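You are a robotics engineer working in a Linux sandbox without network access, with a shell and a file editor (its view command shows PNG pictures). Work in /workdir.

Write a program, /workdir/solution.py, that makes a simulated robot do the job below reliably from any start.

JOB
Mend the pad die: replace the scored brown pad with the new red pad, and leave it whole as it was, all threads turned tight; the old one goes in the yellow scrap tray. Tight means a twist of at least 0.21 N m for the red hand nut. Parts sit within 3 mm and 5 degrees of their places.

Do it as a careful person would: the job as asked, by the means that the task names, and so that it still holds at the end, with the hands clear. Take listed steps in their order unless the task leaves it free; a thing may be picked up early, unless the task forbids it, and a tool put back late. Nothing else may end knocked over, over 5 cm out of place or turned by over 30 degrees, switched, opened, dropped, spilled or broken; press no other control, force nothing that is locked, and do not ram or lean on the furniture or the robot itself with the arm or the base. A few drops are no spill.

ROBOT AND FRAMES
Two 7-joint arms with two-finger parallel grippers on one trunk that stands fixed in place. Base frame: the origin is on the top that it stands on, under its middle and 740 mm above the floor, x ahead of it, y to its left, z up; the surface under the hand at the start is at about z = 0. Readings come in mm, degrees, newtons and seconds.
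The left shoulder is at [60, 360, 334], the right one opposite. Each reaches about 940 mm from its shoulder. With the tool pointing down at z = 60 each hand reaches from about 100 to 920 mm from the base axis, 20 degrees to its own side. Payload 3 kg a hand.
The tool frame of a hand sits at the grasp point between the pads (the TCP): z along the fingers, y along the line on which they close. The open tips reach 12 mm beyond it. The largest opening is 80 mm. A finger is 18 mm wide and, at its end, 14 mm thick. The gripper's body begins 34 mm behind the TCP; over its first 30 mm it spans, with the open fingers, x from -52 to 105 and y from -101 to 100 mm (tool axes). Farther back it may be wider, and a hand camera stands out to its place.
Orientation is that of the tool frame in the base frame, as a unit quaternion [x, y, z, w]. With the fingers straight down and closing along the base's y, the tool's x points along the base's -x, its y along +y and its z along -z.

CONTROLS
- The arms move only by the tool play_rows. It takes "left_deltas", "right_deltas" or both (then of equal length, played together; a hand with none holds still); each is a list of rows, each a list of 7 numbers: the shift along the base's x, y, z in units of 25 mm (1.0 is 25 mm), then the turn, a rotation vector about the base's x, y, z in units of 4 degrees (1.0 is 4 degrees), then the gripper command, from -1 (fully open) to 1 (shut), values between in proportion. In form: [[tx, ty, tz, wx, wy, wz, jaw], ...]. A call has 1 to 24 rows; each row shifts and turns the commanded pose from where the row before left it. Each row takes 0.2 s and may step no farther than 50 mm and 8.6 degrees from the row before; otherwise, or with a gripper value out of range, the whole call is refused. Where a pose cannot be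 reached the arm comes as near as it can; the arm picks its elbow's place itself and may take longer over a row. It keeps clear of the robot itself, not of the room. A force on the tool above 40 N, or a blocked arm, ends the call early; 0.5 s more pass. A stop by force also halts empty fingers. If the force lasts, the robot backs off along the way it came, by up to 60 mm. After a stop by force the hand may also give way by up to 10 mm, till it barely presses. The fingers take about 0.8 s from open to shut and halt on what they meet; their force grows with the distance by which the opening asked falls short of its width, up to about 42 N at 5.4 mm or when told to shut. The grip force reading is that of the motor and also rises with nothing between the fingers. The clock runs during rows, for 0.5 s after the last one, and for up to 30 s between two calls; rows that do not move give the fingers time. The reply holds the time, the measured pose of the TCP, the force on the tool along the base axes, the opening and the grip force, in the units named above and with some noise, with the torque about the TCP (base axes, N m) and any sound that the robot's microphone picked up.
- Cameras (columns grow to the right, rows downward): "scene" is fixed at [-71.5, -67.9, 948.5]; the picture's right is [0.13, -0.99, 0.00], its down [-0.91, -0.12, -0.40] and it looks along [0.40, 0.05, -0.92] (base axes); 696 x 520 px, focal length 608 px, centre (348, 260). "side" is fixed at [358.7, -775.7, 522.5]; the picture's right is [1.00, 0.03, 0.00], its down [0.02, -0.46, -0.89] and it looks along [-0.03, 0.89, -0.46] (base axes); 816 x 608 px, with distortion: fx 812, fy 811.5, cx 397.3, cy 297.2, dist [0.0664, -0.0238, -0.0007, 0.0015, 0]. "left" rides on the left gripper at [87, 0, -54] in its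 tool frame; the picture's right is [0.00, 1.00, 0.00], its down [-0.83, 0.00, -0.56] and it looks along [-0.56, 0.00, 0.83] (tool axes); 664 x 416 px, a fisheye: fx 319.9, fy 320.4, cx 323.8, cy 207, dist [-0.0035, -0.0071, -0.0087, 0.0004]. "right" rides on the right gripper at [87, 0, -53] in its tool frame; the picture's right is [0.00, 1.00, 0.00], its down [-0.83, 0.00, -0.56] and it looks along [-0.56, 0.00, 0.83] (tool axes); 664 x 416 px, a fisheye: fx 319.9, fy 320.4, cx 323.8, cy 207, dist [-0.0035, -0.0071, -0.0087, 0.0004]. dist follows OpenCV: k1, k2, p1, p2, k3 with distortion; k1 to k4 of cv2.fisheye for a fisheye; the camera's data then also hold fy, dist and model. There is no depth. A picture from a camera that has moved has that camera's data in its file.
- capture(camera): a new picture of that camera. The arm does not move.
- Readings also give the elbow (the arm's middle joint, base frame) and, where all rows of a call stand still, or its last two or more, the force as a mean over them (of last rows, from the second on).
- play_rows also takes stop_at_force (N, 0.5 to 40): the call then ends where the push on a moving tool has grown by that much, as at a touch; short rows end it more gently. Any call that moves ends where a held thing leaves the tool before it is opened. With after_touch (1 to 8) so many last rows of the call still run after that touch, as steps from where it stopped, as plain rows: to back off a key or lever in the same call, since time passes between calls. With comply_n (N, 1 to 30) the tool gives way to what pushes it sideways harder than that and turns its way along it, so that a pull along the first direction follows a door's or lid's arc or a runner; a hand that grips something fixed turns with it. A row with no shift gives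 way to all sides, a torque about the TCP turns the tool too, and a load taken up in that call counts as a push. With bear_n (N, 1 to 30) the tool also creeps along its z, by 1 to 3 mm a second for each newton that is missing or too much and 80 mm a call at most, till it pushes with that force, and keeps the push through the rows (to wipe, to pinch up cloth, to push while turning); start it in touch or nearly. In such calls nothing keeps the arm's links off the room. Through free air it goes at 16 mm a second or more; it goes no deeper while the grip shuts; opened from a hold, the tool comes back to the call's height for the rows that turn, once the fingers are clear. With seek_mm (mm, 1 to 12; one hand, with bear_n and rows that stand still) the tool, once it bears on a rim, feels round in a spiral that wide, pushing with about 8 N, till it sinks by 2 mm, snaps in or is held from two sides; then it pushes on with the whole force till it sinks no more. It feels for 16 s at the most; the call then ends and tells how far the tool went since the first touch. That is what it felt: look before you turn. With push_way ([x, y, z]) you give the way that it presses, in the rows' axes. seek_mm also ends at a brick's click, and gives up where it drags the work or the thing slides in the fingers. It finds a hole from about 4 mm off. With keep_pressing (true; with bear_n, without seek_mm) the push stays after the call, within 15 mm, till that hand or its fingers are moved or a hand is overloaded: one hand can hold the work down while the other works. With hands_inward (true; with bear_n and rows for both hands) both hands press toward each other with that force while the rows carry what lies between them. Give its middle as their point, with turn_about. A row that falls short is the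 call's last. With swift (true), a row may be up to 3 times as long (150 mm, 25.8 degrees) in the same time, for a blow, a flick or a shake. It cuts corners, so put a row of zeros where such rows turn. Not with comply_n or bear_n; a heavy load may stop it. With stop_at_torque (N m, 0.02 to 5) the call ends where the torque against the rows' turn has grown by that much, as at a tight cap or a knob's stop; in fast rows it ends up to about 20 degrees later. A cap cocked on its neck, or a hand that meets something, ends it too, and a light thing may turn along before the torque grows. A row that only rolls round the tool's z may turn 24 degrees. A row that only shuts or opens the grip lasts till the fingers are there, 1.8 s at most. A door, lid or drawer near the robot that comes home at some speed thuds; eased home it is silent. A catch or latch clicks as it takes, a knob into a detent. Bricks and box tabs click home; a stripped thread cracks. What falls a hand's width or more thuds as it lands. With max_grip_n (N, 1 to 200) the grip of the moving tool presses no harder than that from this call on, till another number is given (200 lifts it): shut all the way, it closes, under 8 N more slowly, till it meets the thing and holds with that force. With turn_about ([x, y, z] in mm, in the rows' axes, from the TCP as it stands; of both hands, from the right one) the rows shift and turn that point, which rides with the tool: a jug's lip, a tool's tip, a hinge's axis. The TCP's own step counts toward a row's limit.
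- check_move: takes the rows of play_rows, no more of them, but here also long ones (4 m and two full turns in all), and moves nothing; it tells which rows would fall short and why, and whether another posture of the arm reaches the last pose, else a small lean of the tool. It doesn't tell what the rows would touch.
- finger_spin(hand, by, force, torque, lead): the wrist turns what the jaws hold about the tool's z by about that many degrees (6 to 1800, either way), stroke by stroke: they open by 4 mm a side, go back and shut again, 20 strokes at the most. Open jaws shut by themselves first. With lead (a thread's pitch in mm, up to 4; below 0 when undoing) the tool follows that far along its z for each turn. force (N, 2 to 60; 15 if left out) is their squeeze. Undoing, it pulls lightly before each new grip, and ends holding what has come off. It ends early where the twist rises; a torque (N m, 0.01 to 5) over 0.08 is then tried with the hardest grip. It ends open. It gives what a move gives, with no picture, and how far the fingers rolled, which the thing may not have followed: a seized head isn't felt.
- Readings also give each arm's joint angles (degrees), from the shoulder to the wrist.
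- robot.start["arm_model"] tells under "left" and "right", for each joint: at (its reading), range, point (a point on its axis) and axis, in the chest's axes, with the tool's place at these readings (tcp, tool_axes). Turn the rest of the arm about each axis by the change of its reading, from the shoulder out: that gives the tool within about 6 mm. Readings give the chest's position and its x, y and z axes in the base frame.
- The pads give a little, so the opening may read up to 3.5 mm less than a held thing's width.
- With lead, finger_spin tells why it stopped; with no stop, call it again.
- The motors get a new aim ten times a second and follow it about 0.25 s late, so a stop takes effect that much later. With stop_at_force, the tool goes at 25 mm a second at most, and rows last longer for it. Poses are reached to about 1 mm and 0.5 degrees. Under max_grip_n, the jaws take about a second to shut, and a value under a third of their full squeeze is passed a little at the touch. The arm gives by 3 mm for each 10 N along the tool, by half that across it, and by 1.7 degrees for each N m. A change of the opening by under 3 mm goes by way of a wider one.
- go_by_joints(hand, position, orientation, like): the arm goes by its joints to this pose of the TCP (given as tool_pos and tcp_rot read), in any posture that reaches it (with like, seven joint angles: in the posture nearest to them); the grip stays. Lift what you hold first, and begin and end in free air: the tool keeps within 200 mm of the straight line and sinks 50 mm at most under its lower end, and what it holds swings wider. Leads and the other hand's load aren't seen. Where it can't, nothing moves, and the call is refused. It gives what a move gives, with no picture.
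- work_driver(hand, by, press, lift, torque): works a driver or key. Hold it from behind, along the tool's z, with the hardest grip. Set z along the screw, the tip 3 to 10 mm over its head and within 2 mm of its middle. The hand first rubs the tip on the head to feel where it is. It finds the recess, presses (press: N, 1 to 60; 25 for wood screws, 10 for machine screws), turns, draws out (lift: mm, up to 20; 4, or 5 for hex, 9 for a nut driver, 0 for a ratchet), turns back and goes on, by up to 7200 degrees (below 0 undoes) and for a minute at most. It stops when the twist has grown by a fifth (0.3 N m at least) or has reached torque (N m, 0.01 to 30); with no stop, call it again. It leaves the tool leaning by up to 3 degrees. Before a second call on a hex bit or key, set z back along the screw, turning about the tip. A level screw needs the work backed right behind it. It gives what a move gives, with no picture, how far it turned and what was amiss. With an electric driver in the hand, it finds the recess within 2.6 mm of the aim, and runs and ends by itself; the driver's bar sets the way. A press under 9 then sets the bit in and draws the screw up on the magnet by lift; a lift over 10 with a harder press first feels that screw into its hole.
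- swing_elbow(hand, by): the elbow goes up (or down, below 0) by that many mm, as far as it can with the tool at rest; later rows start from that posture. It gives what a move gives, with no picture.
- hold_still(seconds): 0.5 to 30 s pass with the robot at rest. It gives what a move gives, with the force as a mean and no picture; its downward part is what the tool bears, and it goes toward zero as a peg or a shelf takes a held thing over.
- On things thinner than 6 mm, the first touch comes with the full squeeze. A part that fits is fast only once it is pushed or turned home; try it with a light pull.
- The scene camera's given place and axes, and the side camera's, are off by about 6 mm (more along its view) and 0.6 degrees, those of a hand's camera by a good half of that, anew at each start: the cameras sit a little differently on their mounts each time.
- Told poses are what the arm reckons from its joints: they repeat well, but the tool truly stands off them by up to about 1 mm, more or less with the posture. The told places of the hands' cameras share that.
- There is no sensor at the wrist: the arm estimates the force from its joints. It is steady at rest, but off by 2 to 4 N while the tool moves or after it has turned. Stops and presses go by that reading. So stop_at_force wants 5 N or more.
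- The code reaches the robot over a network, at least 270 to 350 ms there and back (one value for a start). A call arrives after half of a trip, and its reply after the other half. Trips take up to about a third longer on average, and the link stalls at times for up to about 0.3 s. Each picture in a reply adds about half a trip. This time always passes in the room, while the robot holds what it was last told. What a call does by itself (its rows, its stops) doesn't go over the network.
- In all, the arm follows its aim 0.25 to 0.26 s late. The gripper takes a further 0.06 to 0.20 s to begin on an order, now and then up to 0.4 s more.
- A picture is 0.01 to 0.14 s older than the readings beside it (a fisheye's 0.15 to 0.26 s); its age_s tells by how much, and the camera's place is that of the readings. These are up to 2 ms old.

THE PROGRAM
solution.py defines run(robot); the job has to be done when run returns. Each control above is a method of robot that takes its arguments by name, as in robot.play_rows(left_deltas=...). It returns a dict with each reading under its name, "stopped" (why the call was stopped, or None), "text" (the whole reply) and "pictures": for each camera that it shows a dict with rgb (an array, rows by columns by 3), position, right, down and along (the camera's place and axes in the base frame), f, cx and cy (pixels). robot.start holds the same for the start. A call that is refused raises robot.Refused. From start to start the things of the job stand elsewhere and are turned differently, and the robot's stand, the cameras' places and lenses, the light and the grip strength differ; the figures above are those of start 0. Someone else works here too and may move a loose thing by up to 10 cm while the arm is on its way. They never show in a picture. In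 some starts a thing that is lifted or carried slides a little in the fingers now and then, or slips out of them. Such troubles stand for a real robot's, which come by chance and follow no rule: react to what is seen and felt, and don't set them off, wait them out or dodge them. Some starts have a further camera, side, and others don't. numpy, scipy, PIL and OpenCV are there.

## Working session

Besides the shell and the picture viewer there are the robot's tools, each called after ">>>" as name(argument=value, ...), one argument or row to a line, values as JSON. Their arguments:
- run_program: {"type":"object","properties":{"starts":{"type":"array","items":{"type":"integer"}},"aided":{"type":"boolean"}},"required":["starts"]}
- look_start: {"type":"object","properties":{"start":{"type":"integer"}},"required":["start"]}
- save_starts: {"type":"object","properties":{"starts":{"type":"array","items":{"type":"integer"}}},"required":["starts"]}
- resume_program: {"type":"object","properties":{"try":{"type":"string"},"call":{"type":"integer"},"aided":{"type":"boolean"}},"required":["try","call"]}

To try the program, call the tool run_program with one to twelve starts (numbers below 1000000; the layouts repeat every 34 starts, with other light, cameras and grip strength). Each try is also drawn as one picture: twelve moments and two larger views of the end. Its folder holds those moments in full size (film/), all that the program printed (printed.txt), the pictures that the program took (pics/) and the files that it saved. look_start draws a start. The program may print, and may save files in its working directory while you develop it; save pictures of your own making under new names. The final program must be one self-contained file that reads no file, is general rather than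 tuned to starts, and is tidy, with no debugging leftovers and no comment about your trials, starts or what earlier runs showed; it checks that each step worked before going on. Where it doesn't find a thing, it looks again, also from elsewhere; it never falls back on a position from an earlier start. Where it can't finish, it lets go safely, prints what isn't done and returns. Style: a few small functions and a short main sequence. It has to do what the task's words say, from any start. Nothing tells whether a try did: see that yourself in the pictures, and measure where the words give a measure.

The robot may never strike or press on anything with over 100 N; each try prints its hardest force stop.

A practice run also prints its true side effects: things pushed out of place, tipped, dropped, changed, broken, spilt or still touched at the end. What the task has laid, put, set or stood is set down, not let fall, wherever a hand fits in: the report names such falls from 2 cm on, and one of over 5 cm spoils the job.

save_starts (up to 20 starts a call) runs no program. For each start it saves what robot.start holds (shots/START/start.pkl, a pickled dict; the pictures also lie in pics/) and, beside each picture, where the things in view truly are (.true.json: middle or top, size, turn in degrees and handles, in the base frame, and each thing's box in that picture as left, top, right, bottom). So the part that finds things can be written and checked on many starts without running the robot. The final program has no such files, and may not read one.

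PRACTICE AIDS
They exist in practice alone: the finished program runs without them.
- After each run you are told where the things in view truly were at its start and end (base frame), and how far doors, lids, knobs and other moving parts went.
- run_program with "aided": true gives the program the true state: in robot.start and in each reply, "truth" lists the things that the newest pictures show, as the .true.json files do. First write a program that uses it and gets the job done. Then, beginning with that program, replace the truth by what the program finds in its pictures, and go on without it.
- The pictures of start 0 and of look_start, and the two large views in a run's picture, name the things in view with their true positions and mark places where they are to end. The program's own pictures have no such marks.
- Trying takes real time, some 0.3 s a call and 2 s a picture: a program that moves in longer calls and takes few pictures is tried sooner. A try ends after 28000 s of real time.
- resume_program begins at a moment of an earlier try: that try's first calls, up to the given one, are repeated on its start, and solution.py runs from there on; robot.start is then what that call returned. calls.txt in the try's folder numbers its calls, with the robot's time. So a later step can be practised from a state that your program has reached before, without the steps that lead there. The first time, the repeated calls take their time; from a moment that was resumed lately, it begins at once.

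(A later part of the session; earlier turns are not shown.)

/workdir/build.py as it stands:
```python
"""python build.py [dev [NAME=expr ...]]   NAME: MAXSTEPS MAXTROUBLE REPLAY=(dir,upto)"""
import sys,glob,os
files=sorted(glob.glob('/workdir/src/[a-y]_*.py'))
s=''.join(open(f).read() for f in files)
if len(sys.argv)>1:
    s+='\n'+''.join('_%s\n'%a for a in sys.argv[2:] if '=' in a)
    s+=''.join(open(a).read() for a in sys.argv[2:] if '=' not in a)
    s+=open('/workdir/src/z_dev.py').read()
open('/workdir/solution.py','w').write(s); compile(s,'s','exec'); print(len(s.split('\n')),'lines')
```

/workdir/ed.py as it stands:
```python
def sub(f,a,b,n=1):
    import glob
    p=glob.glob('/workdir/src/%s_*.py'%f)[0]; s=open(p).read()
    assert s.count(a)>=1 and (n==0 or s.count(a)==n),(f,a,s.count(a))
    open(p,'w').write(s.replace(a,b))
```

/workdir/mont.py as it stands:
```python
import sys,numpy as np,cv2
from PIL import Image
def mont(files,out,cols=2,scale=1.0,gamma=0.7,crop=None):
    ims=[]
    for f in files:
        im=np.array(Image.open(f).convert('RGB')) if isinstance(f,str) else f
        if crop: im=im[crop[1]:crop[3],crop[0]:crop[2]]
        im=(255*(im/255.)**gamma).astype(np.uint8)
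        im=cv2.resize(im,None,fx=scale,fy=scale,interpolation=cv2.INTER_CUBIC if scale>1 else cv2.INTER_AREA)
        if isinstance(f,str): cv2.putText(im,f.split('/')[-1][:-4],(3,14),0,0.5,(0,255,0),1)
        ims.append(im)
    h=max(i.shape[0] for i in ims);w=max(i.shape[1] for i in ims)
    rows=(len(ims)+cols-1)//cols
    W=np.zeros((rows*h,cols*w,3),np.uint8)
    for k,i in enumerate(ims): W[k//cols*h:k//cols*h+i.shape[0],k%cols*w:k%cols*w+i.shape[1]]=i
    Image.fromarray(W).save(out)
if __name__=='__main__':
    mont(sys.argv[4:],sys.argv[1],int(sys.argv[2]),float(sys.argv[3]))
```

>>> run_program(
  starts=[1,3,9,14,16,19,26,31],
  aided=true,
)

```text
start 1: the program ran to its end; ended at 58 s after 25 calls; force stops 0; side effects: none; picture: runs/016_start1/film.png
truly, at the start (base frame, mm): new red pad middle [85.0, -102.0, 20.0], turned -153.0 degrees; keeper plate middle [255.0, -60.0, 47.0], turned -90.0 degrees; red hand nut middle [255.0, 26.0, 59.0], turned -90.0 degrees; red hand nut middle [255.0, -146.0, 59.0], turned -90.0 degrees; scored brown pad middle [255.0, -60.0, 48.0], turned -90.0 degrees; yellow scrap tray top [269.0, 118.0, 4.0], turned 172.0 degrees; pad die leaflet middle [500.0, -68.0, 133.0], turned -82.0 degrees; die set-up leaflet middle [524.0, -680.0, 133.0], turned -90.0 degrees; yellow scrap tray middle [269.0, 118.0, 15.0], turned 172.0 degrees
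truly, at the end (base frame, mm): new red pad middle [85.0, -102.0, 20.0], turned -153.0 degrees; keeper plate middle [255.0, -60.0, 47.0], turned -90.0 degrees; red hand nut middle [255.0, 26.0, 59.0], turned -90.0 degrees; red hand nut middle [255.0, -146.0, 59.0], turned -90.0 degrees; scored brown pad middle [255.0, -60.0, 48.0], turned -90.0 degrees; yellow scrap tray top [269.0, 118.0, 4.0], turned 172.0 degrees; yellow scrap tray middle [269.0, 118.0, 15.0], turned 172.0 degrees; pad die leaflet middle [500.0, -68.0, 133.0], turned -82.0 degrees; blue banded die middle [150.0, -430.0, 32.0], turned -90.0 degrees
DEV STOP enough

start 3: the program ran to its end; ended at 59 s after 25 calls; force stops 0; side effects: none; picture: runs/016_start3/film.png
truly, at the start (base frame, mm): new red pad middle [332.0, -78.0, 20.0], turned -163.0 degrees; keeper plate middle [305.0, 90.0, 47.0], turned -90.0 degrees; red hand nut middle [305.0, 176.0, 59.0], turned -90.0 degrees; red hand nut middle [305.0, 4.0, 59.0], turned -90.0 degrees; scored brown pad middle [305.0, 90.0, 48.0], turned -90.0 degrees; yellow scrap tray top [302.0, 273.0, 4.0], turned 93.0 degrees; pad die leaflet middle [551.0, 29.0, 133.0], turned -86.0 degrees; yellow scrap tray middle [302.0, 273.0, 15.0], turned 93.0 degrees
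truly, at the end (base frame, mm): new red pad middle [332.0, -78.0, 20.0], turned -163.0 degrees; keeper plate middle [305.0, 90.0, 47.0], turned -90.0 degrees; red hand nut middle [305.0, 176.0, 59.0], turned -90.0 degrees; red hand nut middle [305.0, 4.0, 59.0], turned -90.0 degrees; scored brown pad middle [305.0, 90.0, 48.0], turned -90.0 degrees; yellow scrap tray top [302.0, 273.0, 4.0], turned 93.0 degrees; yellow scrap tray middle [302.0, 273.0, 15.0], turned 93.0 degrees; pad die leaflet middle [551.0, 29.0, 133.0], turned -86.0 degrees; blue banded die middle [200.0, -280.0, 32.0], turned -90.0 degrees
DEV STOP enough

start 9: the program ran to its end; ended at 57 s after 25 calls; force stops 0; side effects: none; picture: runs/016_start9/film.png
truly, at the start (base frame, mm): new red pad middle [234.0, -254.0, 20.0], turned -100.0 degrees; keeper plate middle [355.0, -10.0, 47.0], turned -90.0 degrees; red hand nut middle [355.0, 76.0, 59.0], turned -90.0 degrees; red hand nut middle [355.0, -96.0, 59.0], turned -90.0 degrees; scored brown pad middle [355.0, -10.0, 48.0], turned -90.0 degrees; yellow scrap tray top [312.0, 162.0, 4.0], turned 18.0 degrees; pad die leaflet middle [589.0, 123.0, 133.0], turned -100.0 degrees; yellow scrap tray middle [312.0, 162.0, 15.0], turned 18.0 degrees
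truly, at the end (base frame, mm): new red pad middle [234.0, -254.0, 20.0], turned -100.0 degrees; keeper plate middle [355.0, -10.0, 47.0], turned -90.0 degrees; red hand nut middle [355.0, 76.0, 59.0], turned -90.0 degrees; red hand nut middle [355.0, -96.0, 59.0], turned -90.0 degrees; scored brown pad middle [355.0, -10.0, 48.0], turned -90.0 degrees; yellow scrap tray top [312.0, 162.0, 4.0], turned 18.0 degrees; yellow scrap tray middle [312.0, 162.0, 15.0], turned 18.0 degrees; pad die leaflet middle [589.0, 123.0, 133.0], turned -100.0 degrees; blue banded die middle [250.0, -380.0, 32.0], turned -90.0 degrees
DEV STOP enough

start 14: the program ran to its end; ended at 57 s after 25 calls; force stops 0; side effects: none; picture: runs/016_start14/film.png
truly, at the start (base frame, mm): new red pad middle [288.0, -199.0, 20.0], turned -139.0 degrees; keeper plate middle [305.0, -10.0, 47.0], turned -90.0 degrees; red hand nut middle [305.0, 76.0, 59.0], turned -90.0 degrees; red hand nut middle [305.0, -96.0, 59.0], turned -90.0 degrees; scored brown pad middle [305.0, -10.0, 48.0], turned -90.0 degrees; yellow scrap tray top [315.0, 215.0, 4.0], turned -90.0 degrees; pad die leaflet middle [487.0, -131.0, 133.0], turned -87.0 degrees; yellow scrap tray middle [315.0, 215.0, 15.0], turned -90.0 degrees; die set-up leaflet middle [574.0, -630.0, 133.0], turned -90.0 degrees
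truly, at the end (base frame, mm): new red pad middle [288.0, -199.0, 20.0], turned -139.0 degrees; keeper plate middle [305.0, -10.0, 47.0], turned -90.0 degrees; red hand nut middle [305.0, 76.0, 59.0], turned -90.0 degrees; red hand nut middle [305.0, -96.0, 59.0], turned -90.0 degrees; scored brown pad middle [305.0, -10.0, 48.0], turned -90.0 degrees; yellow scrap tray top [315.0, 215.0, 4.0], turned -90.0 degrees; pad die leaflet middle [487.0, -131.0, 133.0], turned -87.0 degrees; yellow scrap tray middle [315.0, 215.0, 15.0], turned -90.0 degrees; blue banded die middle [200.0, -380.0, 32.0], turned -90.0 degrees
DEV STOP enough

start 16: the program ran to its end; ended at 57 s after 25 calls; force stops 0; side effects: none; picture: runs/016_start16/film.png
truly, at the start (base frame, mm): new red pad middle [224.0, -101.0, 20.0], turned -38.0 degrees; keeper plate middle [355.0, 90.0, 47.0], turned -90.0 degrees; red hand nut middle [355.0, 176.0, 59.0], turned -90.0 degrees; red hand nut middle [355.0, 4.0, 59.0], turned -90.0 degrees; scored brown pad middle [355.0, 90.0, 48.0], turned -90.0 degrees; yellow scrap tray top [365.0, 315.0, 4.0], turned -90.0 degrees; pad die leaflet middle [571.0, -20.0, 133.0], turned -88.0 degrees; yellow scrap tray middle [365.0, 315.0, 15.0], turned -90.0 degrees
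truly, at the end (base frame, mm): new red pad middle [224.0, -101.0, 20.0], turned -38.0 degrees; keeper plate middle [355.0, 90.0, 47.0], turned -90.0 degrees; red hand nut middle [355.0, 176.0, 59.0], turned -90.0 degrees; red hand nut middle [355.0, 4.0, 59.0], turned -90.0 degrees; scored brown pad middle [355.0, 90.0, 48.0], turned -90.0 degrees; yellow scrap tray top [365.0, 315.0, 4.0], turned -90.0 degrees; pad die leaflet middle [571.0, -20.0, 133.0], turned -88.0 degrees; yellow scrap tray middle [365.0, 315.0, 15.0], turned -90.0 degrees; blue banded die middle [250.0, -280.0, 32.0], turned -90.0 degrees
DEV STOP enough

start 19: the program ran to its end; ended at 58 s after 25 calls; force stops 0; side effects: none; picture: runs/016_start19/film.png
truly, at the start (base frame, mm): new red pad middle [238.0, 25.0, 20.0], turned -160.0 degrees; keeper plate middle [355.0, -60.0, 47.0], turned -90.0 degrees; red hand nut middle [355.0, 26.0, 59.0], turned -90.0 degrees; red hand nut middle [355.0, -146.0, 59.0], turned -90.0 degrees; scored brown pad middle [355.0, -60.0, 48.0], turned -90.0 degrees; yellow scrap tray top [365.0, 165.0, 4.0], turned -90.0 degrees; pad die leaflet middle [540.0, 24.0, 133.0], turned -92.0 degrees; yellow scrap tray middle [365.0, 165.0, 15.0], turned -90.0 degrees; die set-up leaflet middle [624.0, -680.0, 133.0], turned -90.0 degrees
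truly, at the end (base frame, mm): new red pad middle [238.0, 25.0, 20.0], turned -160.0 degrees; keeper plate middle [355.0, -60.0, 47.0], turned -90.0 degrees; red hand nut middle [355.0, 26.0, 59.0], turned -90.0 degrees; red hand nut middle [355.0, -146.0, 59.0], turned -90.0 degrees; scored brown pad middle [355.0, -60.0, 48.0], turned -90.0 degrees; yellow scrap tray top [365.0, 165.0, 4.0], turned -90.0 degrees; pad die leaflet middle [540.0, 24.0, 133.0], turned -92.0 degrees; yellow scrap tray middle [365.0, 165.0, 15.0], turned -90.0 degrees; blue banded die middle [250.0, -430.0, 32.0], turned -90.0 degrees
DEV STOP enough

start 26: the program ran to its end; ended at 58 s after 25 calls; force stops 0; side effects: none; picture: runs/016_start26/film.png
truly, at the start (base frame, mm): new red pad middle [454.0, -143.0, 20.0], turned -72.0 degrees; keeper plate middle [355.0, -60.0, 47.0], turned -90.0 degrees; red hand nut middle [355.0, 26.0, 59.0], turned -90.0 degrees; red hand nut middle [355.0, -146.0, 59.0], turned -90.0 degrees; scored brown pad middle [355.0, -60.0, 48.0], turned -90.0 degrees; yellow scrap tray top [365.0, 165.0, 4.0], turned -90.0 degrees; pad die leaflet middle [622.0, -20.0, 133.0], turned -88.0 degrees; yellow scrap tray middle [365.0, 165.0, 15.0], turned -90.0 degrees
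truly, at the end (base frame, mm): new red pad middle [454.0, -143.0, 20.0], turned -72.0 degrees; keeper plate middle [355.0, -60.0, 47.0], turned -90.0 degrees; red hand nut middle [355.0, 26.0, 59.0], turned -90.0 degrees; red hand nut middle [355.0, -146.0, 59.0], turned -90.0 degrees; scored brown pad middle [355.0, -60.0, 48.0], turned -90.0 degrees; yellow scrap tray top [365.0, 165.0, 4.0], turned -90.0 degrees; yellow scrap tray middle [365.0, 165.0, 15.0], turned -90.0 degrees; pad die leaflet middle [622.0, -20.0, 133.0], turned -88.0 degrees; blue banded die middle [250.0, -430.0, 32.0], turned -90.0 degrees
DEV STOP enough

start 31: the program ran to its end; ended at 59 s after 25 calls; force stops 0; side effects: none; picture: runs/016_start31/film.png
truly, at the start (base frame, mm): new red pad middle [299.0, -130.0, 20.0], turned 73.0 degrees; keeper plate middle [305.0, 90.0, 47.0], turned -90.0 degrees; red hand nut middle [305.0, 176.0, 59.0], turned -90.0 degrees; red hand nut middle [305.0, 4.0, 59.0], turned -90.0 degrees; scored brown pad middle [305.0, 90.0, 48.0], turned -90.0 degrees; yellow scrap tray top [182.0, 43.0, 4.0], turned -6.0 degrees; pad die leaflet middle [537.0, 181.0, 133.0], turned -88.0 degrees
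truly, at the end (base frame, mm): new red pad middle [299.0, -130.0, 20.0], turned 73.0 degrees; keeper plate middle [305.0, 90.0, 47.0], turned -90.0 degrees; red hand nut middle [305.0, 176.0, 59.0], turned -90.0 degrees; red hand nut middle [305.0, 4.0, 59.0], turned -90.0 degrees; scored brown pad middle [305.0, 90.0, 48.0], turned -90.0 degrees; yellow scrap tray top [182.0, 43.0, 4.0], turned -6.0 degrees; yellow scrap tray middle [182.0, 43.0, 15.0], turned -6.0 degrees; pad die leaflet middle [537.0, 181.0, 133.0], turned -88.0 degrees; blue banded die middle [200.0, -280.0, 32.0], turned -90.0 degrees
DEV STOP enough
```

```bash
cd /workdir; grep "calibrate\|search_leaf" runs/01[6-9]*/log.txt runs/02*/log.txt | cut -c1-170
```

```text
runs/016_start1/log.txt:      search_leaflet 0.35 [417.3 -81.1   0. ] y9.0 t0.0 (0.5s)
runs/016_start1/log.txt:      calibrate corr [ 0.7 -0.4 -4.1] [ 0.2  0.1 -0. ] die [254.9 -59.9   0. ] y-90.0 t0.0 nuts [0.  0.3] (0.6s)
runs/016_start1/log.txt:      calibrate corr [-2.5  2.6  0.9] [-0.1  0.4 -0.1] die [255.2 -59.5   0. ] y-89.9 t0.0 nuts [ 0.4 -0.1] (0.6s)
runs/016_start14/log.txt:      search_leaflet 0.39 [ 388.2 -135.5    0. ] y3.0 t0.0 (0.5s)
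runs/016_start14/log.txt:      calibrate corr [ 2.3 -4.9 -1.4] [ 0.5 -0.1 -0.1] die [305.4  -9.5   0. ] y-89.9 t0.0 nuts [ 0.1 -0. ] (0.5s)
runs/016_start14/log.txt:      calibrate corr [-2.3  1.9 13. ] [-0.1 -0.2 -0. ] die [305.  -10.1   0. ] y-90.1 t0.0 nuts [-44.8  -0.2] (0.6s)
runs/016_start16/log.txt:      search_leaflet 0.37 [476.3  -9.2   0. ] y1.0 t0.0 (0.4s)
runs/016_start16/log.txt:      calibrate corr [-2.9 -1.5  4.8] [-0.2  0.5 -0.3] die [354.5  89.9   0. ] y-90.1 t0.0 nuts [0.3 0.3] (0.5s)
runs/016_start16/log.txt:      calibrate corr [ 2.  -2.1  1. ] [ 0.3  0.1 -0. ] die [355.   90.7   0. ] y-89.7 t0.0 nuts [-0.  -0.2] (0.6s)
runs/016_start19/log.txt:      search_leaflet 0.35 [443.2  28.3   0. ] y-1.0 t0.0 (0.4s)
runs/016_start19/log.txt:      calibrate corr [-2.7  1.5  3.6] [-0.3 -0.2 -0.4] die [355.2 -59.5   0. ] y-89.9 t0.0 nuts [-0.1 -0. ] (0.6s)
runs/016_start19/log.txt:      calibrate corr [-2.7  4.8 -1.1] [-0.2 -0.1  0.3] die [354.6 -59.7   0. ] y-89.8 t0.0 nuts [-0. -0.] (0.6s)
runs/016_start26/log.txt:      search_leaflet 0.38 [530.5 -32.    0. ] y2.0 t0.0 (0.5s)
runs/016_start26/log.txt:      calibrate corr [ 3.2 -0.4 -1.3] [ 0.5 -0.3 -0.3] die [355.  -60.2   0. ] y-90.1 t0.0 nuts [-0.1  0.2] (0.5s)
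runs/016_start26/log.txt:      calibrate corr [ 0.  -0.5  1.6] [-0.2 -0.1  0.3] die [355.1 -59.9   0. ] y-90.0 t0.0 nuts [-0.  0.] (0.5s)
runs/016_start3/log.txt:      search_leaflet 0.36 [454.5  17.6   0. ] y5.0 t0.0 (0.4s)
runs/016_start3/log.txt:      calibrate corr [ 4.5  0.6 -2.2] [ 0.3 -0.1 -0.7] die [305.6  90.2   0. ] y-89.8 t0.0 nuts [0.2 0.2] (0.5s)
runs/016_start3/log.txt:      calibrate corr [-0.4 -1.2 -2.9] [-0.   0.3 -0. ] die [305.4  89.6   0. ] y-90.0 t0.0 nuts [0.3 0.4] (0.5s)
runs/016_start31/log.txt:      search_leaflet 0.33 [451.3 198.2   0. ] y2.0 t0.0 (0.4s)
runs/016_start31/log.txt:      calibrate corr [-2.  -0.1 -1.5] [0.3 0.3 0.2] die [305.   90.1   0. ] y-89.9 t0.0 nuts [0.2 0.2] (0.5s)
runs/016_start31/log.txt:      calibrate corr [-0.2  1.1  7.6] [-0.2  0.  -0.2] die [304.6  89.8   0. ] y-89.9 t0.0 nuts [0.1 0.2] (0.5s)
runs/016_start9/log.txt:      search_leaflet 0.37 [484.6 151.9   0. ] y-10.0 t0.0 (0.4s)
runs/016_start9/log.txt:      calibrate corr [-0.8 -1.5  3.8] [-0.1 -0.2  0.2] die [355.2 -10.2   0. ] y-90.0 t0.0 nuts [0.4 0.5] (0.6s)
runs/016_start9/log.txt:      calibrate corr [ 2.5  0.2 -3.7] [ 0.2  0.1 -0.1] die [354.9 -10.1   0. ] y-90.0 t0.0 nuts [0.3 0. ] (0.6s)grep: runs/02*/log.txt: No such file or directory
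```

```bash
cd /workdir && python - <<'E'
from ed import sub
sub('e',"(22, 14, 8, 4, 3)","(28, 18, 10, 6, 3, 3)")
sub('f',"    for _ in range(5):\n        goal =","    for _ in range(3):\n        goal =")
E
python build.py dev MAXTROUBLE=3
```

```text
1140 lines
```

>>> run_program(
  starts=[1,3,4,11,14,18,26,32],
  aided=true,
)

```text
start 1: the program ran to its end; ended at 274 s after 153 calls; force stops 0; side effects: none; picture: runs/017_start1/film.png
truly, at the start (base frame, mm): new red pad middle [85.0, -102.0, 20.0], turned -153.0 degrees; keeper plate middle [255.0, -60.0, 47.0], turned -90.0 degrees; red hand nut middle [255.0, 26.0, 59.0], turned -90.0 degrees; red hand nut middle [255.0, -146.0, 59.0], turned -90.0 degrees; scored brown pad middle [255.0, -60.0, 48.0], turned -90.0 degrees; yellow scrap tray top [269.0, 118.0, 4.0], turned 172.0 degrees; pad die leaflet middle [500.0, -68.0, 133.0], turned -82.0 degrees; die set-up leaflet middle [524.0, -680.0, 133.0], turned -90.0 degrees; yellow scrap tray middle [269.0, 118.0, 15.0], turned 172.0 degrees
truly, at the end (base frame, mm): new red pad middle [85.0, -102.0, 20.0], turned -153.0 degrees; keeper plate middle [255.0, -60.0, 47.0], turned -90.0 degrees; red hand nut middle [255.0, 26.0, 59.0], turned -90.0 degrees; red hand nut middle [255.0, -146.0, 59.0], turned -90.0 degrees; scored brown pad middle [255.0, -60.0, 48.0], turned -90.0 degrees; yellow scrap tray top [269.0, 118.0, 4.0], turned 172.0 degrees; pad die leaflet middle [500.0, -68.0, 133.0], turned -82.0 degrees; yellow scrap tray middle [269.0, 118.0, 15.0], turned 172.0 degrees; blue banded die middle [150.0, -430.0, 32.0], turned -90.0 degrees; green banded die middle [150.0, -506.0, 32.0], turned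 -90.0 degrees
Trouble: the fingers did not get round the right nut.
Trouble: the fingers did not get round the right nut.
Trouble: the fingers did not get round the right nut.
Trouble: the fingers did not get round the right nut.
DEV STOP troubles

start 3: the program ran to its end; ended at 767 s after 332 calls; force stops 0; side effects: none; picture: runs/017_start3/film.png
truly, at the start (base frame, mm): new red pad middle [332.0, -78.0, 20.0], turned -163.0 degrees; keeper plate middle [305.0, 90.0, 47.0], turned -90.0 degrees; red hand nut middle [305.0, 176.0, 59.0], turned -90.0 degrees; red hand nut middle [305.0, 4.0, 59.0], turned -90.0 degrees; scored brown pad middle [305.0, 90.0, 48.0], turned -90.0 degrees; yellow scrap tray top [302.0, 273.0, 4.0], turned 93.0 degrees; pad die leaflet middle [551.0, 29.0, 133.0], turned -86.0 degrees; yellow scrap tray middle [302.0, 273.0, 15.0], turned 93.0 degrees
truly, at the end (base frame, mm): new red pad middle [305.0, 90.0, 48.0], turned -90.0 degrees; keeper plate middle [305.0, 90.0, 47.0], turned -90.0 degrees; red hand nut middle [305.0, 176.0, 59.0], turned -27.0 degrees; red hand nut middle [305.0, 4.0, 59.0], turned 83.0 degrees; scored brown pad middle [301.0, 277.0, 24.0], turned -87.0 degrees; yellow scrap tray top [302.0, 273.0, 4.0], turned 93.0 degrees
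The die is mended.

start 4: the program ran to its end; ended at 547 s after 613 calls; force stops 0; side effects: none; picture: runs/017_start4/film.png
truly, at the start (base frame, mm): new red pad middle [166.0, -260.0, 20.0], turned -42.0 degrees; keeper plate middle [355.0, -60.0, 47.0], turned -90.0 degrees; red hand nut middle [355.0, 26.0, 59.0], turned -90.0 degrees; red hand nut middle [355.0, -146.0, 59.0], turned -90.0 degrees; scored brown pad middle [355.0, -60.0, 48.0], turned -90.0 degrees; yellow scrap tray top [365.0, 165.0, 4.0], turned -90.0 degrees; pad die leaflet middle [592.0, 62.0, 133.0], turned -86.0 degrees; blue banded die middle [250.0, -430.0, 32.0], turned -90.0 degrees; green banded die middle [250.0, -506.0, 32.0], turned -90.0 degrees
truly, at the end (base frame, mm): new red pad middle [166.0, -260.0, 20.0], turned -42.0 degrees; keeper plate middle [210.0, -60.0, 5.0], turned -90.0 degrees; red hand nut middle [245.0, 104.0, 7.0], turned -8.0 degrees; red hand nut middle [280.0, -227.0, 7.0], turned 16.0 degrees; scored brown pad middle [367.0, 167.0, 24.0], turned -90.0 degrees; yellow scrap tray top [365.0, 165.0, 4.0], turned -90.0 degrees
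Trouble: no hand has a clear way with the red pad.
Trouble: no hand has a clear way with the red pad.
Trouble: no hand has a clear way with the red pad.
Trouble: no hand has a clear way with the red pad.
DEV STOP troubles

start 11: the program ran to its end; ended at 286 s after 169 calls; force stops 0; side effects: none; picture: runs/017_start11/film.png
truly, at the start (base frame, mm): new red pad middle [451.0, 82.0, 20.0], turned 10.0 degrees; keeper plate middle [355.0, 40.0, 47.0], turned -90.0 degrees; red hand nut middle [355.0, 126.0, 59.0], turned -90.0 degrees; red hand nut middle [355.0, -46.0, 59.0], turned -90.0 degrees; scored brown pad middle [355.0, 40.0, 48.0], turned -90.0 degrees; yellow scrap tray top [324.0, 218.0, 4.0], turned -147.0 degrees; pad die leaflet middle [618.0, 61.0, 133.0], turned -90.0 degrees; yellow scrap tray middle [324.0, 218.0, 15.0], turned -147.0 degrees
truly, at the end (base frame, mm): new red pad middle [451.0, 82.0, 20.0], turned 10.0 degrees; keeper plate middle [355.0, 40.0, 47.0], turned -90.0 degrees; red hand nut middle [355.0, 126.0, 59.0], turned -90.0 degrees; red hand nut middle [355.0, -46.0, 59.0], turned -90.0 degrees; scored brown pad middle [355.0, 40.0, 48.0], turned -90.0 degrees; yellow scrap tray top [324.0, 218.0, 4.0], turned -147.0 degrees; pad die leaflet middle [618.0, 61.0, 133.0], turned -90.0 degrees; yellow scrap tray middle [324.0, 218.0, 15.0], turned -147.0 degrees; blue banded die middle [250.0, -330.0, 32.0], turned -90.0 degrees; green banded die middle [250.0, -406.0, 32.0], turned -90.0 degrees
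Trouble: the fingers did not get round the right nut.
Trouble: the fingers did not get round the right nut.
Trouble: the fingers did not get round the right nut.
Trouble: the fingers did not get round the right nut.
DEV STOP troubles

start 14: the program ran to its end; ended at 328 s after 146 calls; force stops 0; side effects: none; picture: runs/017_start14/film.png
truly, at the start (base frame, mm): new red pad middle [288.0, -199.0, 20.0], turned -139.0 degrees; keeper plate middle [305.0, -10.0, 47.0], turned -90.0 degrees; red hand nut middle [305.0, 76.0, 59.0], turned -90.0 degrees; red hand nut middle [305.0, -96.0, 59.0], turned -90.0 degrees; scored brown pad middle [305.0, -10.0, 48.0], turned -90.0 degrees; yellow scrap tray top [315.0, 215.0, 4.0], turned -90.0 degrees; pad die leaflet middle [487.0, -131.0, 133.0], turned -87.0 degrees; yellow scrap tray middle [315.0, 215.0, 15.0], turned -90.0 degrees; die set-up leaflet middle [574.0, -630.0, 133.0], turned -90.0 degrees
truly, at the end (base frame, mm): new red pad middle [288.0, -199.0, 20.0], turned -139.0 degrees; keeper plate middle [305.0, -10.0, 47.0], turned -90.0 degrees; red hand nut middle [174.0, 111.0, 7.0], turned 31.0 degrees; red hand nut middle [172.0, -131.0, 7.0], turned -30.0 degrees; scored brown pad middle [305.0, -10.0, 48.0], turned -90.0 degrees; yellow scrap tray top [315.0, 215.0, 4.0], turned -90.0 degrees
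Trouble: no hand has a clear way with the keeper plate.
Trouble: no hand has a clear way with the keeper plate.
Trouble: no hand has a clear way with the keeper plate.
Trouble: no hand has a clear way with the keeper plate.
DEV STOP troubles

start 18: the program ran to its end; ended at 284 s after 169 calls; force stops 0; side effects: none; picture: runs/017_start18/film.png
truly, at the start (base frame, mm): new red pad middle [109.0, -45.0, 20.0], turned 19.0 degrees; keeper plate middle [305.0, 90.0, 47.0], turned -90.0 degrees; red hand nut middle [305.0, 176.0, 59.0], turned -90.0 degrees; red hand nut middle [305.0, 4.0, 59.0], turned -90.0 degrees; scored brown pad middle [305.0, 90.0, 48.0], turned -90.0 degrees; yellow scrap tray top [278.0, 262.0, 4.0], turned 14.0 degrees; pad die leaflet middle [530.0, 24.0, 133.0], turned -92.0 degrees; yellow scrap tray middle [278.0, 262.0, 15.0], turned 14.0 degrees
truly, at the end (base frame, mm): new red pad middle [109.0, -45.0, 20.0], turned 19.0 degrees; keeper plate middle [305.0, 90.0, 47.0], turned -90.0 degrees; red hand nut middle [305.0, 176.0, 59.0], turned -90.0 degrees; red hand nut middle [305.0, 4.0, 59.0], turned -90.0 degrees; scored brown pad middle [305.0, 90.0, 48.0], turned -90.0 degrees; yellow scrap tray top [278.0, 262.0, 4.0], turned 14.0 degrees; pad die leaflet middle [530.0, 24.0, 133.0], turned -92.0 degrees; yellow scrap tray middle [278.0, 262.0, 15.0], turned 14.0 degrees; blue banded die middle [200.0, -280.0, 32.0], turned -90.0 degrees; green banded die middle [200.0, -356.0, 32.0], turned -90.0 degrees
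Trouble: the fingers did not get round the right nut.
Trouble: the fingers did not get round the right nut.
Trouble: the fingers did not get round the right nut.
Trouble: the fingers did not get round the right nut.
DEV STOP troubles

start 26: the program ran to its end; ended at 190 s after 81 calls; force stops 0; side effects: pd nut1 is still touched; picture: runs/017_start26/film.png
truly, at the start (base frame, mm): new red pad middle [454.0, -143.0, 20.0], turned -72.0 degrees; keeper plate middle [355.0, -60.0, 47.0], turned -90.0 degrees; red hand nut middle [355.0, 26.0, 59.0], turned -90.0 degrees; red hand nut middle [355.0, -146.0, 59.0], turned -90.0 degrees; scored brown pad middle [355.0, -60.0, 48.0], turned -90.0 degrees; yellow scrap tray top [365.0, 165.0, 4.0], turned -90.0 degrees; pad die leaflet middle [622.0, -20.0, 133.0], turned -88.0 degrees; yellow scrap tray middle [365.0, 165.0, 15.0], turned -90.0 degrees
truly, at the end (base frame, mm): new red pad middle [454.0, -143.0, 20.0], turned -72.0 degrees; keeper plate middle [355.0, -60.0, 47.0], turned -90.0 degrees; red hand nut middle [355.0, 26.0, 59.0], turned -90.0 degrees; red hand nut middle [211.0, -147.0, 43.0], turned 16.0 degrees; scored brown pad middle [355.0, -60.0, 48.0], turned -90.0 degrees; yellow scrap tray top [365.0, 165.0, 4.0], turned -90.0 degrees; blue banded die middle [250.0, -430.0, 32.0], turned -90.0 degrees; yellow scrap tray middle [365.0, 165.0, 15.0], turned -90.0 degrees; green banded die middle [250.0, -506.0, 32.0], turned -90.0 degrees; pad die leaflet middle [622.0, -20.0, 133.0], turned -88.0 degrees; yellow banded die middle [250.0, -580.0, 32.0], turned -90.0 degrees
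Trouble: no hand has a clear way with the right nut.
Trouble: no hand has a clear way with the right nut.
Trouble: no hand has a clear way with the right nut.
Trouble: no hand has a clear way with the right nut.
DEV STOP troubles

start 32: the program ran to its end; ended at 514 s after 254 calls; force stops 3, the hardest at 40 N; side effects: pd nut1 is still touched; picture: runs/017_start32/film.png
truly, at the start (base frame, mm): new red pad middle [235.0, -201.0, 20.0], turned 99.0 degrees; keeper plate middle [355.0, 40.0, 47.0], turned -90.0 degrees; red hand nut middle [355.0, 126.0, 59.0], turned -90.0 degrees; red hand nut middle [355.0, -46.0, 59.0], turned -90.0 degrees; scored brown pad middle [355.0, 40.0, 48.0], turned -90.0 degrees; yellow scrap tray top [232.0, 10.0, 4.0], turned 57.0 degrees; pad die leaflet middle [553.0, -11.0, 133.0], turned -90.0 degrees; blue banded die middle [250.0, -330.0, 32.0], turned -90.0 degrees; green banded die middle [250.0, -406.0, 32.0], turned -90.0 degrees; yellow scrap tray middle [232.0, 10.0, 15.0], turned 57.0 degrees; yellow banded die middle [250.0, -480.0, 32.0], turned -90.0 degrees; die set-up leaflet middle [624.0, -580.0, 133.0], turned -90.0 degrees
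truly, at the end (base frame, mm): new red pad middle [355.0, 40.0, 48.0], turned 90.0 degrees; keeper plate middle [355.0, 39.0, 47.0], turned -90.0 degrees; red hand nut middle [245.0, 199.0, 7.0], turned -15.0 degrees; red hand nut middle [355.0, -46.0, 67.0], turned -1.0 degrees; scored brown pad middle [231.0, 7.0, 24.0], turned -122.0 degrees; yellow scrap tray top [232.0, 10.0, 4.0], turned 57.0 degrees; yellow scrap tray middle [232.0, 10.0, 15.0], turned 57.0 degrees; pad die leaflet middle [553.0, -11.0, 133.0], turned -90.0 degrees; blue banded die middle [250.0, -330.0, 32.0], turned -90.0 degrees; green banded die middle [250.0, -406.0, 32.0], turned -90.0 degrees
Trouble: row 2 steps farther than a row can; nothing moved.
Trouble: the left arm stopped short: stopped in row 3 (left hand): the force on the tool passed its limit at 40 N (the readings are from after the stop); the commanded pose is now the measured one.
Trouble: the left arm stopped short: stopped in row 3 (left hand): the force on the tool passed its limit at 40 N (the readings are from after the stop); the commanded pose is now the measured one.
Trouble: the left arm stopped short: stopped in row 3 (left hand): the force on the tool passed its limit at 40 N (the readings are from after the stop); the commanded pose is now the measured one.
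DEV STOP troubles
```

```bash
cd /workdir && for s in 1 11 18; do grep "seen_at right nut" runs/017_start$s/log.txt | head -2 | cut -c1-150; done; echo; grep " check \[" runs/017_start4/log.txt | grep -v "every row" | head -3 | cut -c1-230; echo; grep -B6 -m1 PRINT runs/017_start26/log.txt | cut -c1-200; echo;  grep -B7 -A6 -m1 PRINT runs/017_start32/log.txt | cut -c1-170; grep -h check_hold runs/017*/log.txt | cut -c17-130 | sort | awk 'NR%2'
python mont.py pics/a.png 2 0.9 $(grep -m2 -B1 "seen_at right nut" runs/017_start1/log.txt | awk '/capture/{printf "runs/017_start1/pics/%03d_%s.png ",$1,$3}') $(grep -m2 -B1 "check_hold right nut" runs/017_start26/log.txt | awk '/capture/{printf "runs/017_start26/pics/%03d_%s.png ",$1,$3}')
```

```text
      seen_at right nut [ 254.7 -146.2   59. ] y-89.0 t0.0 ov 0.85 ERR [-0.3 -0.2 -0. ] y1.0 truetilt 0 (0.8s)
      seen_at right nut None ov 0.00 TRUE [([255.0, 26.0, 59.0], -90.0, 0), ([255.0, -146.0, 59.0], -90.0, 0)] (0.6s)
      seen_at right nut [355.2 -46.8  59. ] y-90.2 t0.0 ov 0.84 ERR [ 0.2 -0.8  0. ] y-0.2 truetilt 0 (0.6s)
      seen_at right nut None ov 0.00 TRUE [([355.0, 126.0, 59.0], -90.0, 0), ([355.0, -46.0, 59.0], -90.0, 0)] (0.5s)
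      seen_at right nut [305.7   4.3  59. ] y-89.1 t0.0 ov 0.86 ERR [ 0.7  0.3 -0. ] y0.9 truetilt 0 (0.1s)
      seen_at right nut None ov 0.00 TRUE [([305.0, 176.0, 59.0], -90.0, 0), ([305.0, 4.0, 59.0], -90.0, 0)] (0.5s)

203 check ['left'] left hand would fall short: row 8, 9, 10, 11 (row 8: the arm would meet the other arm; short by 47.0 mm and 2.0 degrees; no clear posture reaches the last pose from here)
204 check ['left'] left hand would fall short: row 8, 9, 10, 11 (row 8: the arm would meet the other arm; short by 38.0 mm and 9.0 degrees; no clear posture reaches the last pose from here)
205 check ['left'] left hand would fall short: row 8, 9, 10, 11 (row 8: the arm would meet the other arm; short by 58.0 mm and 3.0 degrees; no clear posture reaches the last pose from here)

77 t183 play_r l 16  [ 210.6 -143.9   54. ] [-89.6   9.2  -0. ] o 28.3 F [-2  0  1] e [118 147] q [ 76  28  -2 125  -3  36 -13] 
78 capture left
      check_hold right nut in tool [-5.2  0.  -3.3] y0.0 t5.7 ov 0.84 ERR [-0.4  4.8  4.6] y-15.6 truetilt 10 (0.0s)
79 t185 play_r l 3  [ 209.7 -144.7   43. ] [-90.1  -5.8   0. ] o 28.3 F [-3  1  1] e [130 154] q [ 70  27   3 134   2  13 -19] 
80 t188 play_r l 10 {'stop_at_force': 6} [ 210.2 -144.9   14.9] [-90.1  -5.8   0. ] o 28.3 F [ 2 -1  0] e [136 137] q [ 70  32   3 133   1  10 -19] ["stopped in row 9 (left hand): the force on the too
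81 t189 play_r l 3  [ 210.4 -145.5   50.7] [-90.3  -5.4   0.3] o 28.3 F [ 2 -1 -2] e [128 158] q [ 70  26   3 134   1  15 -18] 
PRINT Trouble: no hand has a clear way with the right nut.

      choose right nut left grasp [-0.5  0.5  9.4] y-45.0 t14.5 goal [355.  -46.5  67. ] y-45.1 t0.0 (0.0s)
244 t504 play_r l 11  [354.9 -46.1 116. ] [-90.3  14.5  -0.2] o 29.1 F [-1  0  0] e [154 210] q [ 60  18  -4 128  -9  46 -27] 
245 capture left
      check_hold right nut in tool [ 4.   0.  -9.6] y43.9 t15.6 ov 0.79 ERR [-0.1 -1.6 -1.3] y-0.2 truetilt 0 (0.0s)
246 t505 play_r l 2  [355.7 -44.6 110.1] [-90.1  15.4  -0. ] o 29.1 F [-1  0  1] e [156 206] q [ 60  19  -4 128 -10  47 -26] 
247 t508 play_r l 10 {'stop_at_force': 6} [355.3 -46.   75.8] [-90.1  15.6  -0. ] o 29.1 F [1 0 0] e [163 185] q [ 62  24  -6 127  -9  43 -26] 
248 play_rows REFUSED row 2 steps farther than a row can; nothing moved
PRINT Trouble: row 2 steps farther than a row can; nothing moved.
249 check ['left'] every row is in reach
      choose right nut left grasp [-0.9  0.9 10.3] y-45.0 t15.6 goal [ 245.  -160.5    7. ] y-90.1 t0.0 (0.0s)
250 t510 play_r l 14  [355.  -44.7  78. ] [-90.1  15.6  -0. ] o 29.1 F [ 2 -3 -4] e [162 187] q [ 62  23  -6 127  -9  43 -26] ['stops so far: 1, the hardest at 40 N', 'st
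PRINT Trouble: the left arm stopped short: stopped in row 3 (left hand): the force on the tool passed its limit at 40 N (the readings are from after the stop); the comman
251 check ['left'] every row is in reach
      choose right nut left grasp [-0.9  0.9 10.3] y-45.0 t15.6 goal [ 245.  -160.5    7. ] y-90.1 t0.0 (0.0s)
 brown pad in tool [ -0.2   0.  -12.5] y-180.0 t0.8 ov 0.97 ERR [ 0.2 -1.2  0.5] y-0.2 truetilt 2 (0.0s)
 brown pad in tool [ -1.1  -0.  -11.9] y-180.0 t0.9 ov 0.98 ERR [ 0.4 -0.4  0.4] y0.1 truetilt 1 (0.0s)
 brown pad in tool [ -1.6   0.  -11.5] y-180.0 t1.3 ov 0.97 ERR [ 1.3 -0.5  2.3] y-0.8 truetilt 2 (0.0s)
 keeper plate in tool [ 0.  -0.  -9.2] y0.0 t0.4 ov 0.95 ERR [ 0.6 -0.7  0.6] y-0.1 truetilt 0 (0.0s)
 keeper plate in tool [ 0.2 -0.  -9.7] y0.0 t0.0 ov 0.93 ERR [ 0.6 -0.9 -0.6] y0.2 truetilt 0 (0.0s)
 keeper plate in tool [ 0.5 -0.  -8.1] y-180.0 t0.0 ov 0.96 ERR [-0.2 -0.9  0.5] y-0.3 truetilt 0 (0.0s)
 keeper plate in tool [-0.   0.  -8.8] y-0.0 t0.4 ov 0.95 ERR [0.5 0.  0.2] y-0.2 truetilt 0 (0.0s)
 keeper plate in tool [-0.3  0.  -9.1] y0.0 t0.6 ov 0.96 ERR [ 0.1 -0.3 -0.3] y-0.2 truetilt 0 (0.0s)
 left nut in tool [ 0.1 -0.  -9.5] y135.0 t2.9 ov 0.90 ERR [ 0.5  0.4 -1.7] y14.6 truetilt 2 (0.0s)
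 left nut in tool [ 0.6  0.  -7.6] y-180.0 t1.0 ov 0.91 ERR [-0.8 -1.2 -1. ] y14.1 truetilt 0 (0.0s)
 left nut in tool [ 2.   0.  -9.5] y135.0 t1.1 ov 0.95 ERR [ 0.5  0.8 -1. ] y0.4 truetilt 1 (0.0s)
 left nut in tool [-1.7 -0.  -7.8] y135.3 t8.2 ov 0.91 ERR [ 1.1 -0.6  0.5] y14.6 truetilt 2 (0.0s)
 left nut in tool [-3.1  0.  -5.6] y-180.0 t2.2 ov 0.93 ERR [3.8 1.1 2.7] y8.1 truetilt 0 (0.0s)
 red pad in tool [  0.1   0.  -12.1] y-180.0 t0.2 ov 0.92 ERR [ 0.2  0.4 -0.4] y0.2 truetilt 0 (0.0s)
 red pad in tool [-11.7   0.  -16.4] y-0.0 t15.7 ov 0.98 ERR [-0.4 -0.5  0.3] y-0.3 truetilt 0 (0.0s)
 right nut in tool [  0.2   0.  -12.2] y43.5 t18.3 ov 0.65 ERR [ 0.4 -0.6 -1.3] y-14.4 truetilt 16 (0.0s)
 right nut in tool [ 0.1  0.  -7.9] y135.0 t1.1 ov 0.91 ERR [-0.1 -0.2 -0.5] y14.9 truetilt 0 (0.0s)
 right nut in tool [ 0.6 -0.  -8.6] y43.3 t19.8 ov 0.68 ERR [-0.4 -0.9 -0.8] y-17.1 truetilt 1 (0.0s)
 right nut in tool [ 3.1  0.  -8.9] y44.1 t14.5 ov 0.86 ERR [-0.1 -0.3  0. ] y0.1 truetilt 0 (0.0s)
 right nut in tool [-0.  -0.  -6.7] y-135.0 t0.9 ov 0.97 ERR [ 1.1  0.1 -0.2] y0.6 truetilt 1 (0.0s)
 right nut in tool [-1.7 -0.  -7.4] y-0.0 t20.9 ov 0.61 ERR [0.8 2.7 0.3] y-15.1 truetilt 4 (0.0s)
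 right nut in tool [-2.4 -0.  -7.7] y0.0 t9.1 ov 0.93 ERR [-3.6  0.6  0.1] y-16.4 truetilt 0 (0.0s)Traceback (most recent call last):
  File "/workdir/mont.py", line 18, in <module>
    mont(sys.argv[4:],sys.argv[1],int(sys.argv[2]),float(sys.argv[3]))
    ~~~~^^^^^^^^^^^^^^^^^^^^^^^^^^^^^^^^^^^^^^^^^^^^^^^^^^^^^^^^^^^^^^
  File "/workdir/mont.py", line 6, in mont
    im=np.array(Image.open(f).convert('RGB')) if isinstance(f,str) else f
                ~~~~~~~~~~^^^
    fp = builtins.open(filename, "rb")
FileNotFoundError: [Errno 2] No such file or directory: 'runs/017_start1/pics/033_left.png'
```

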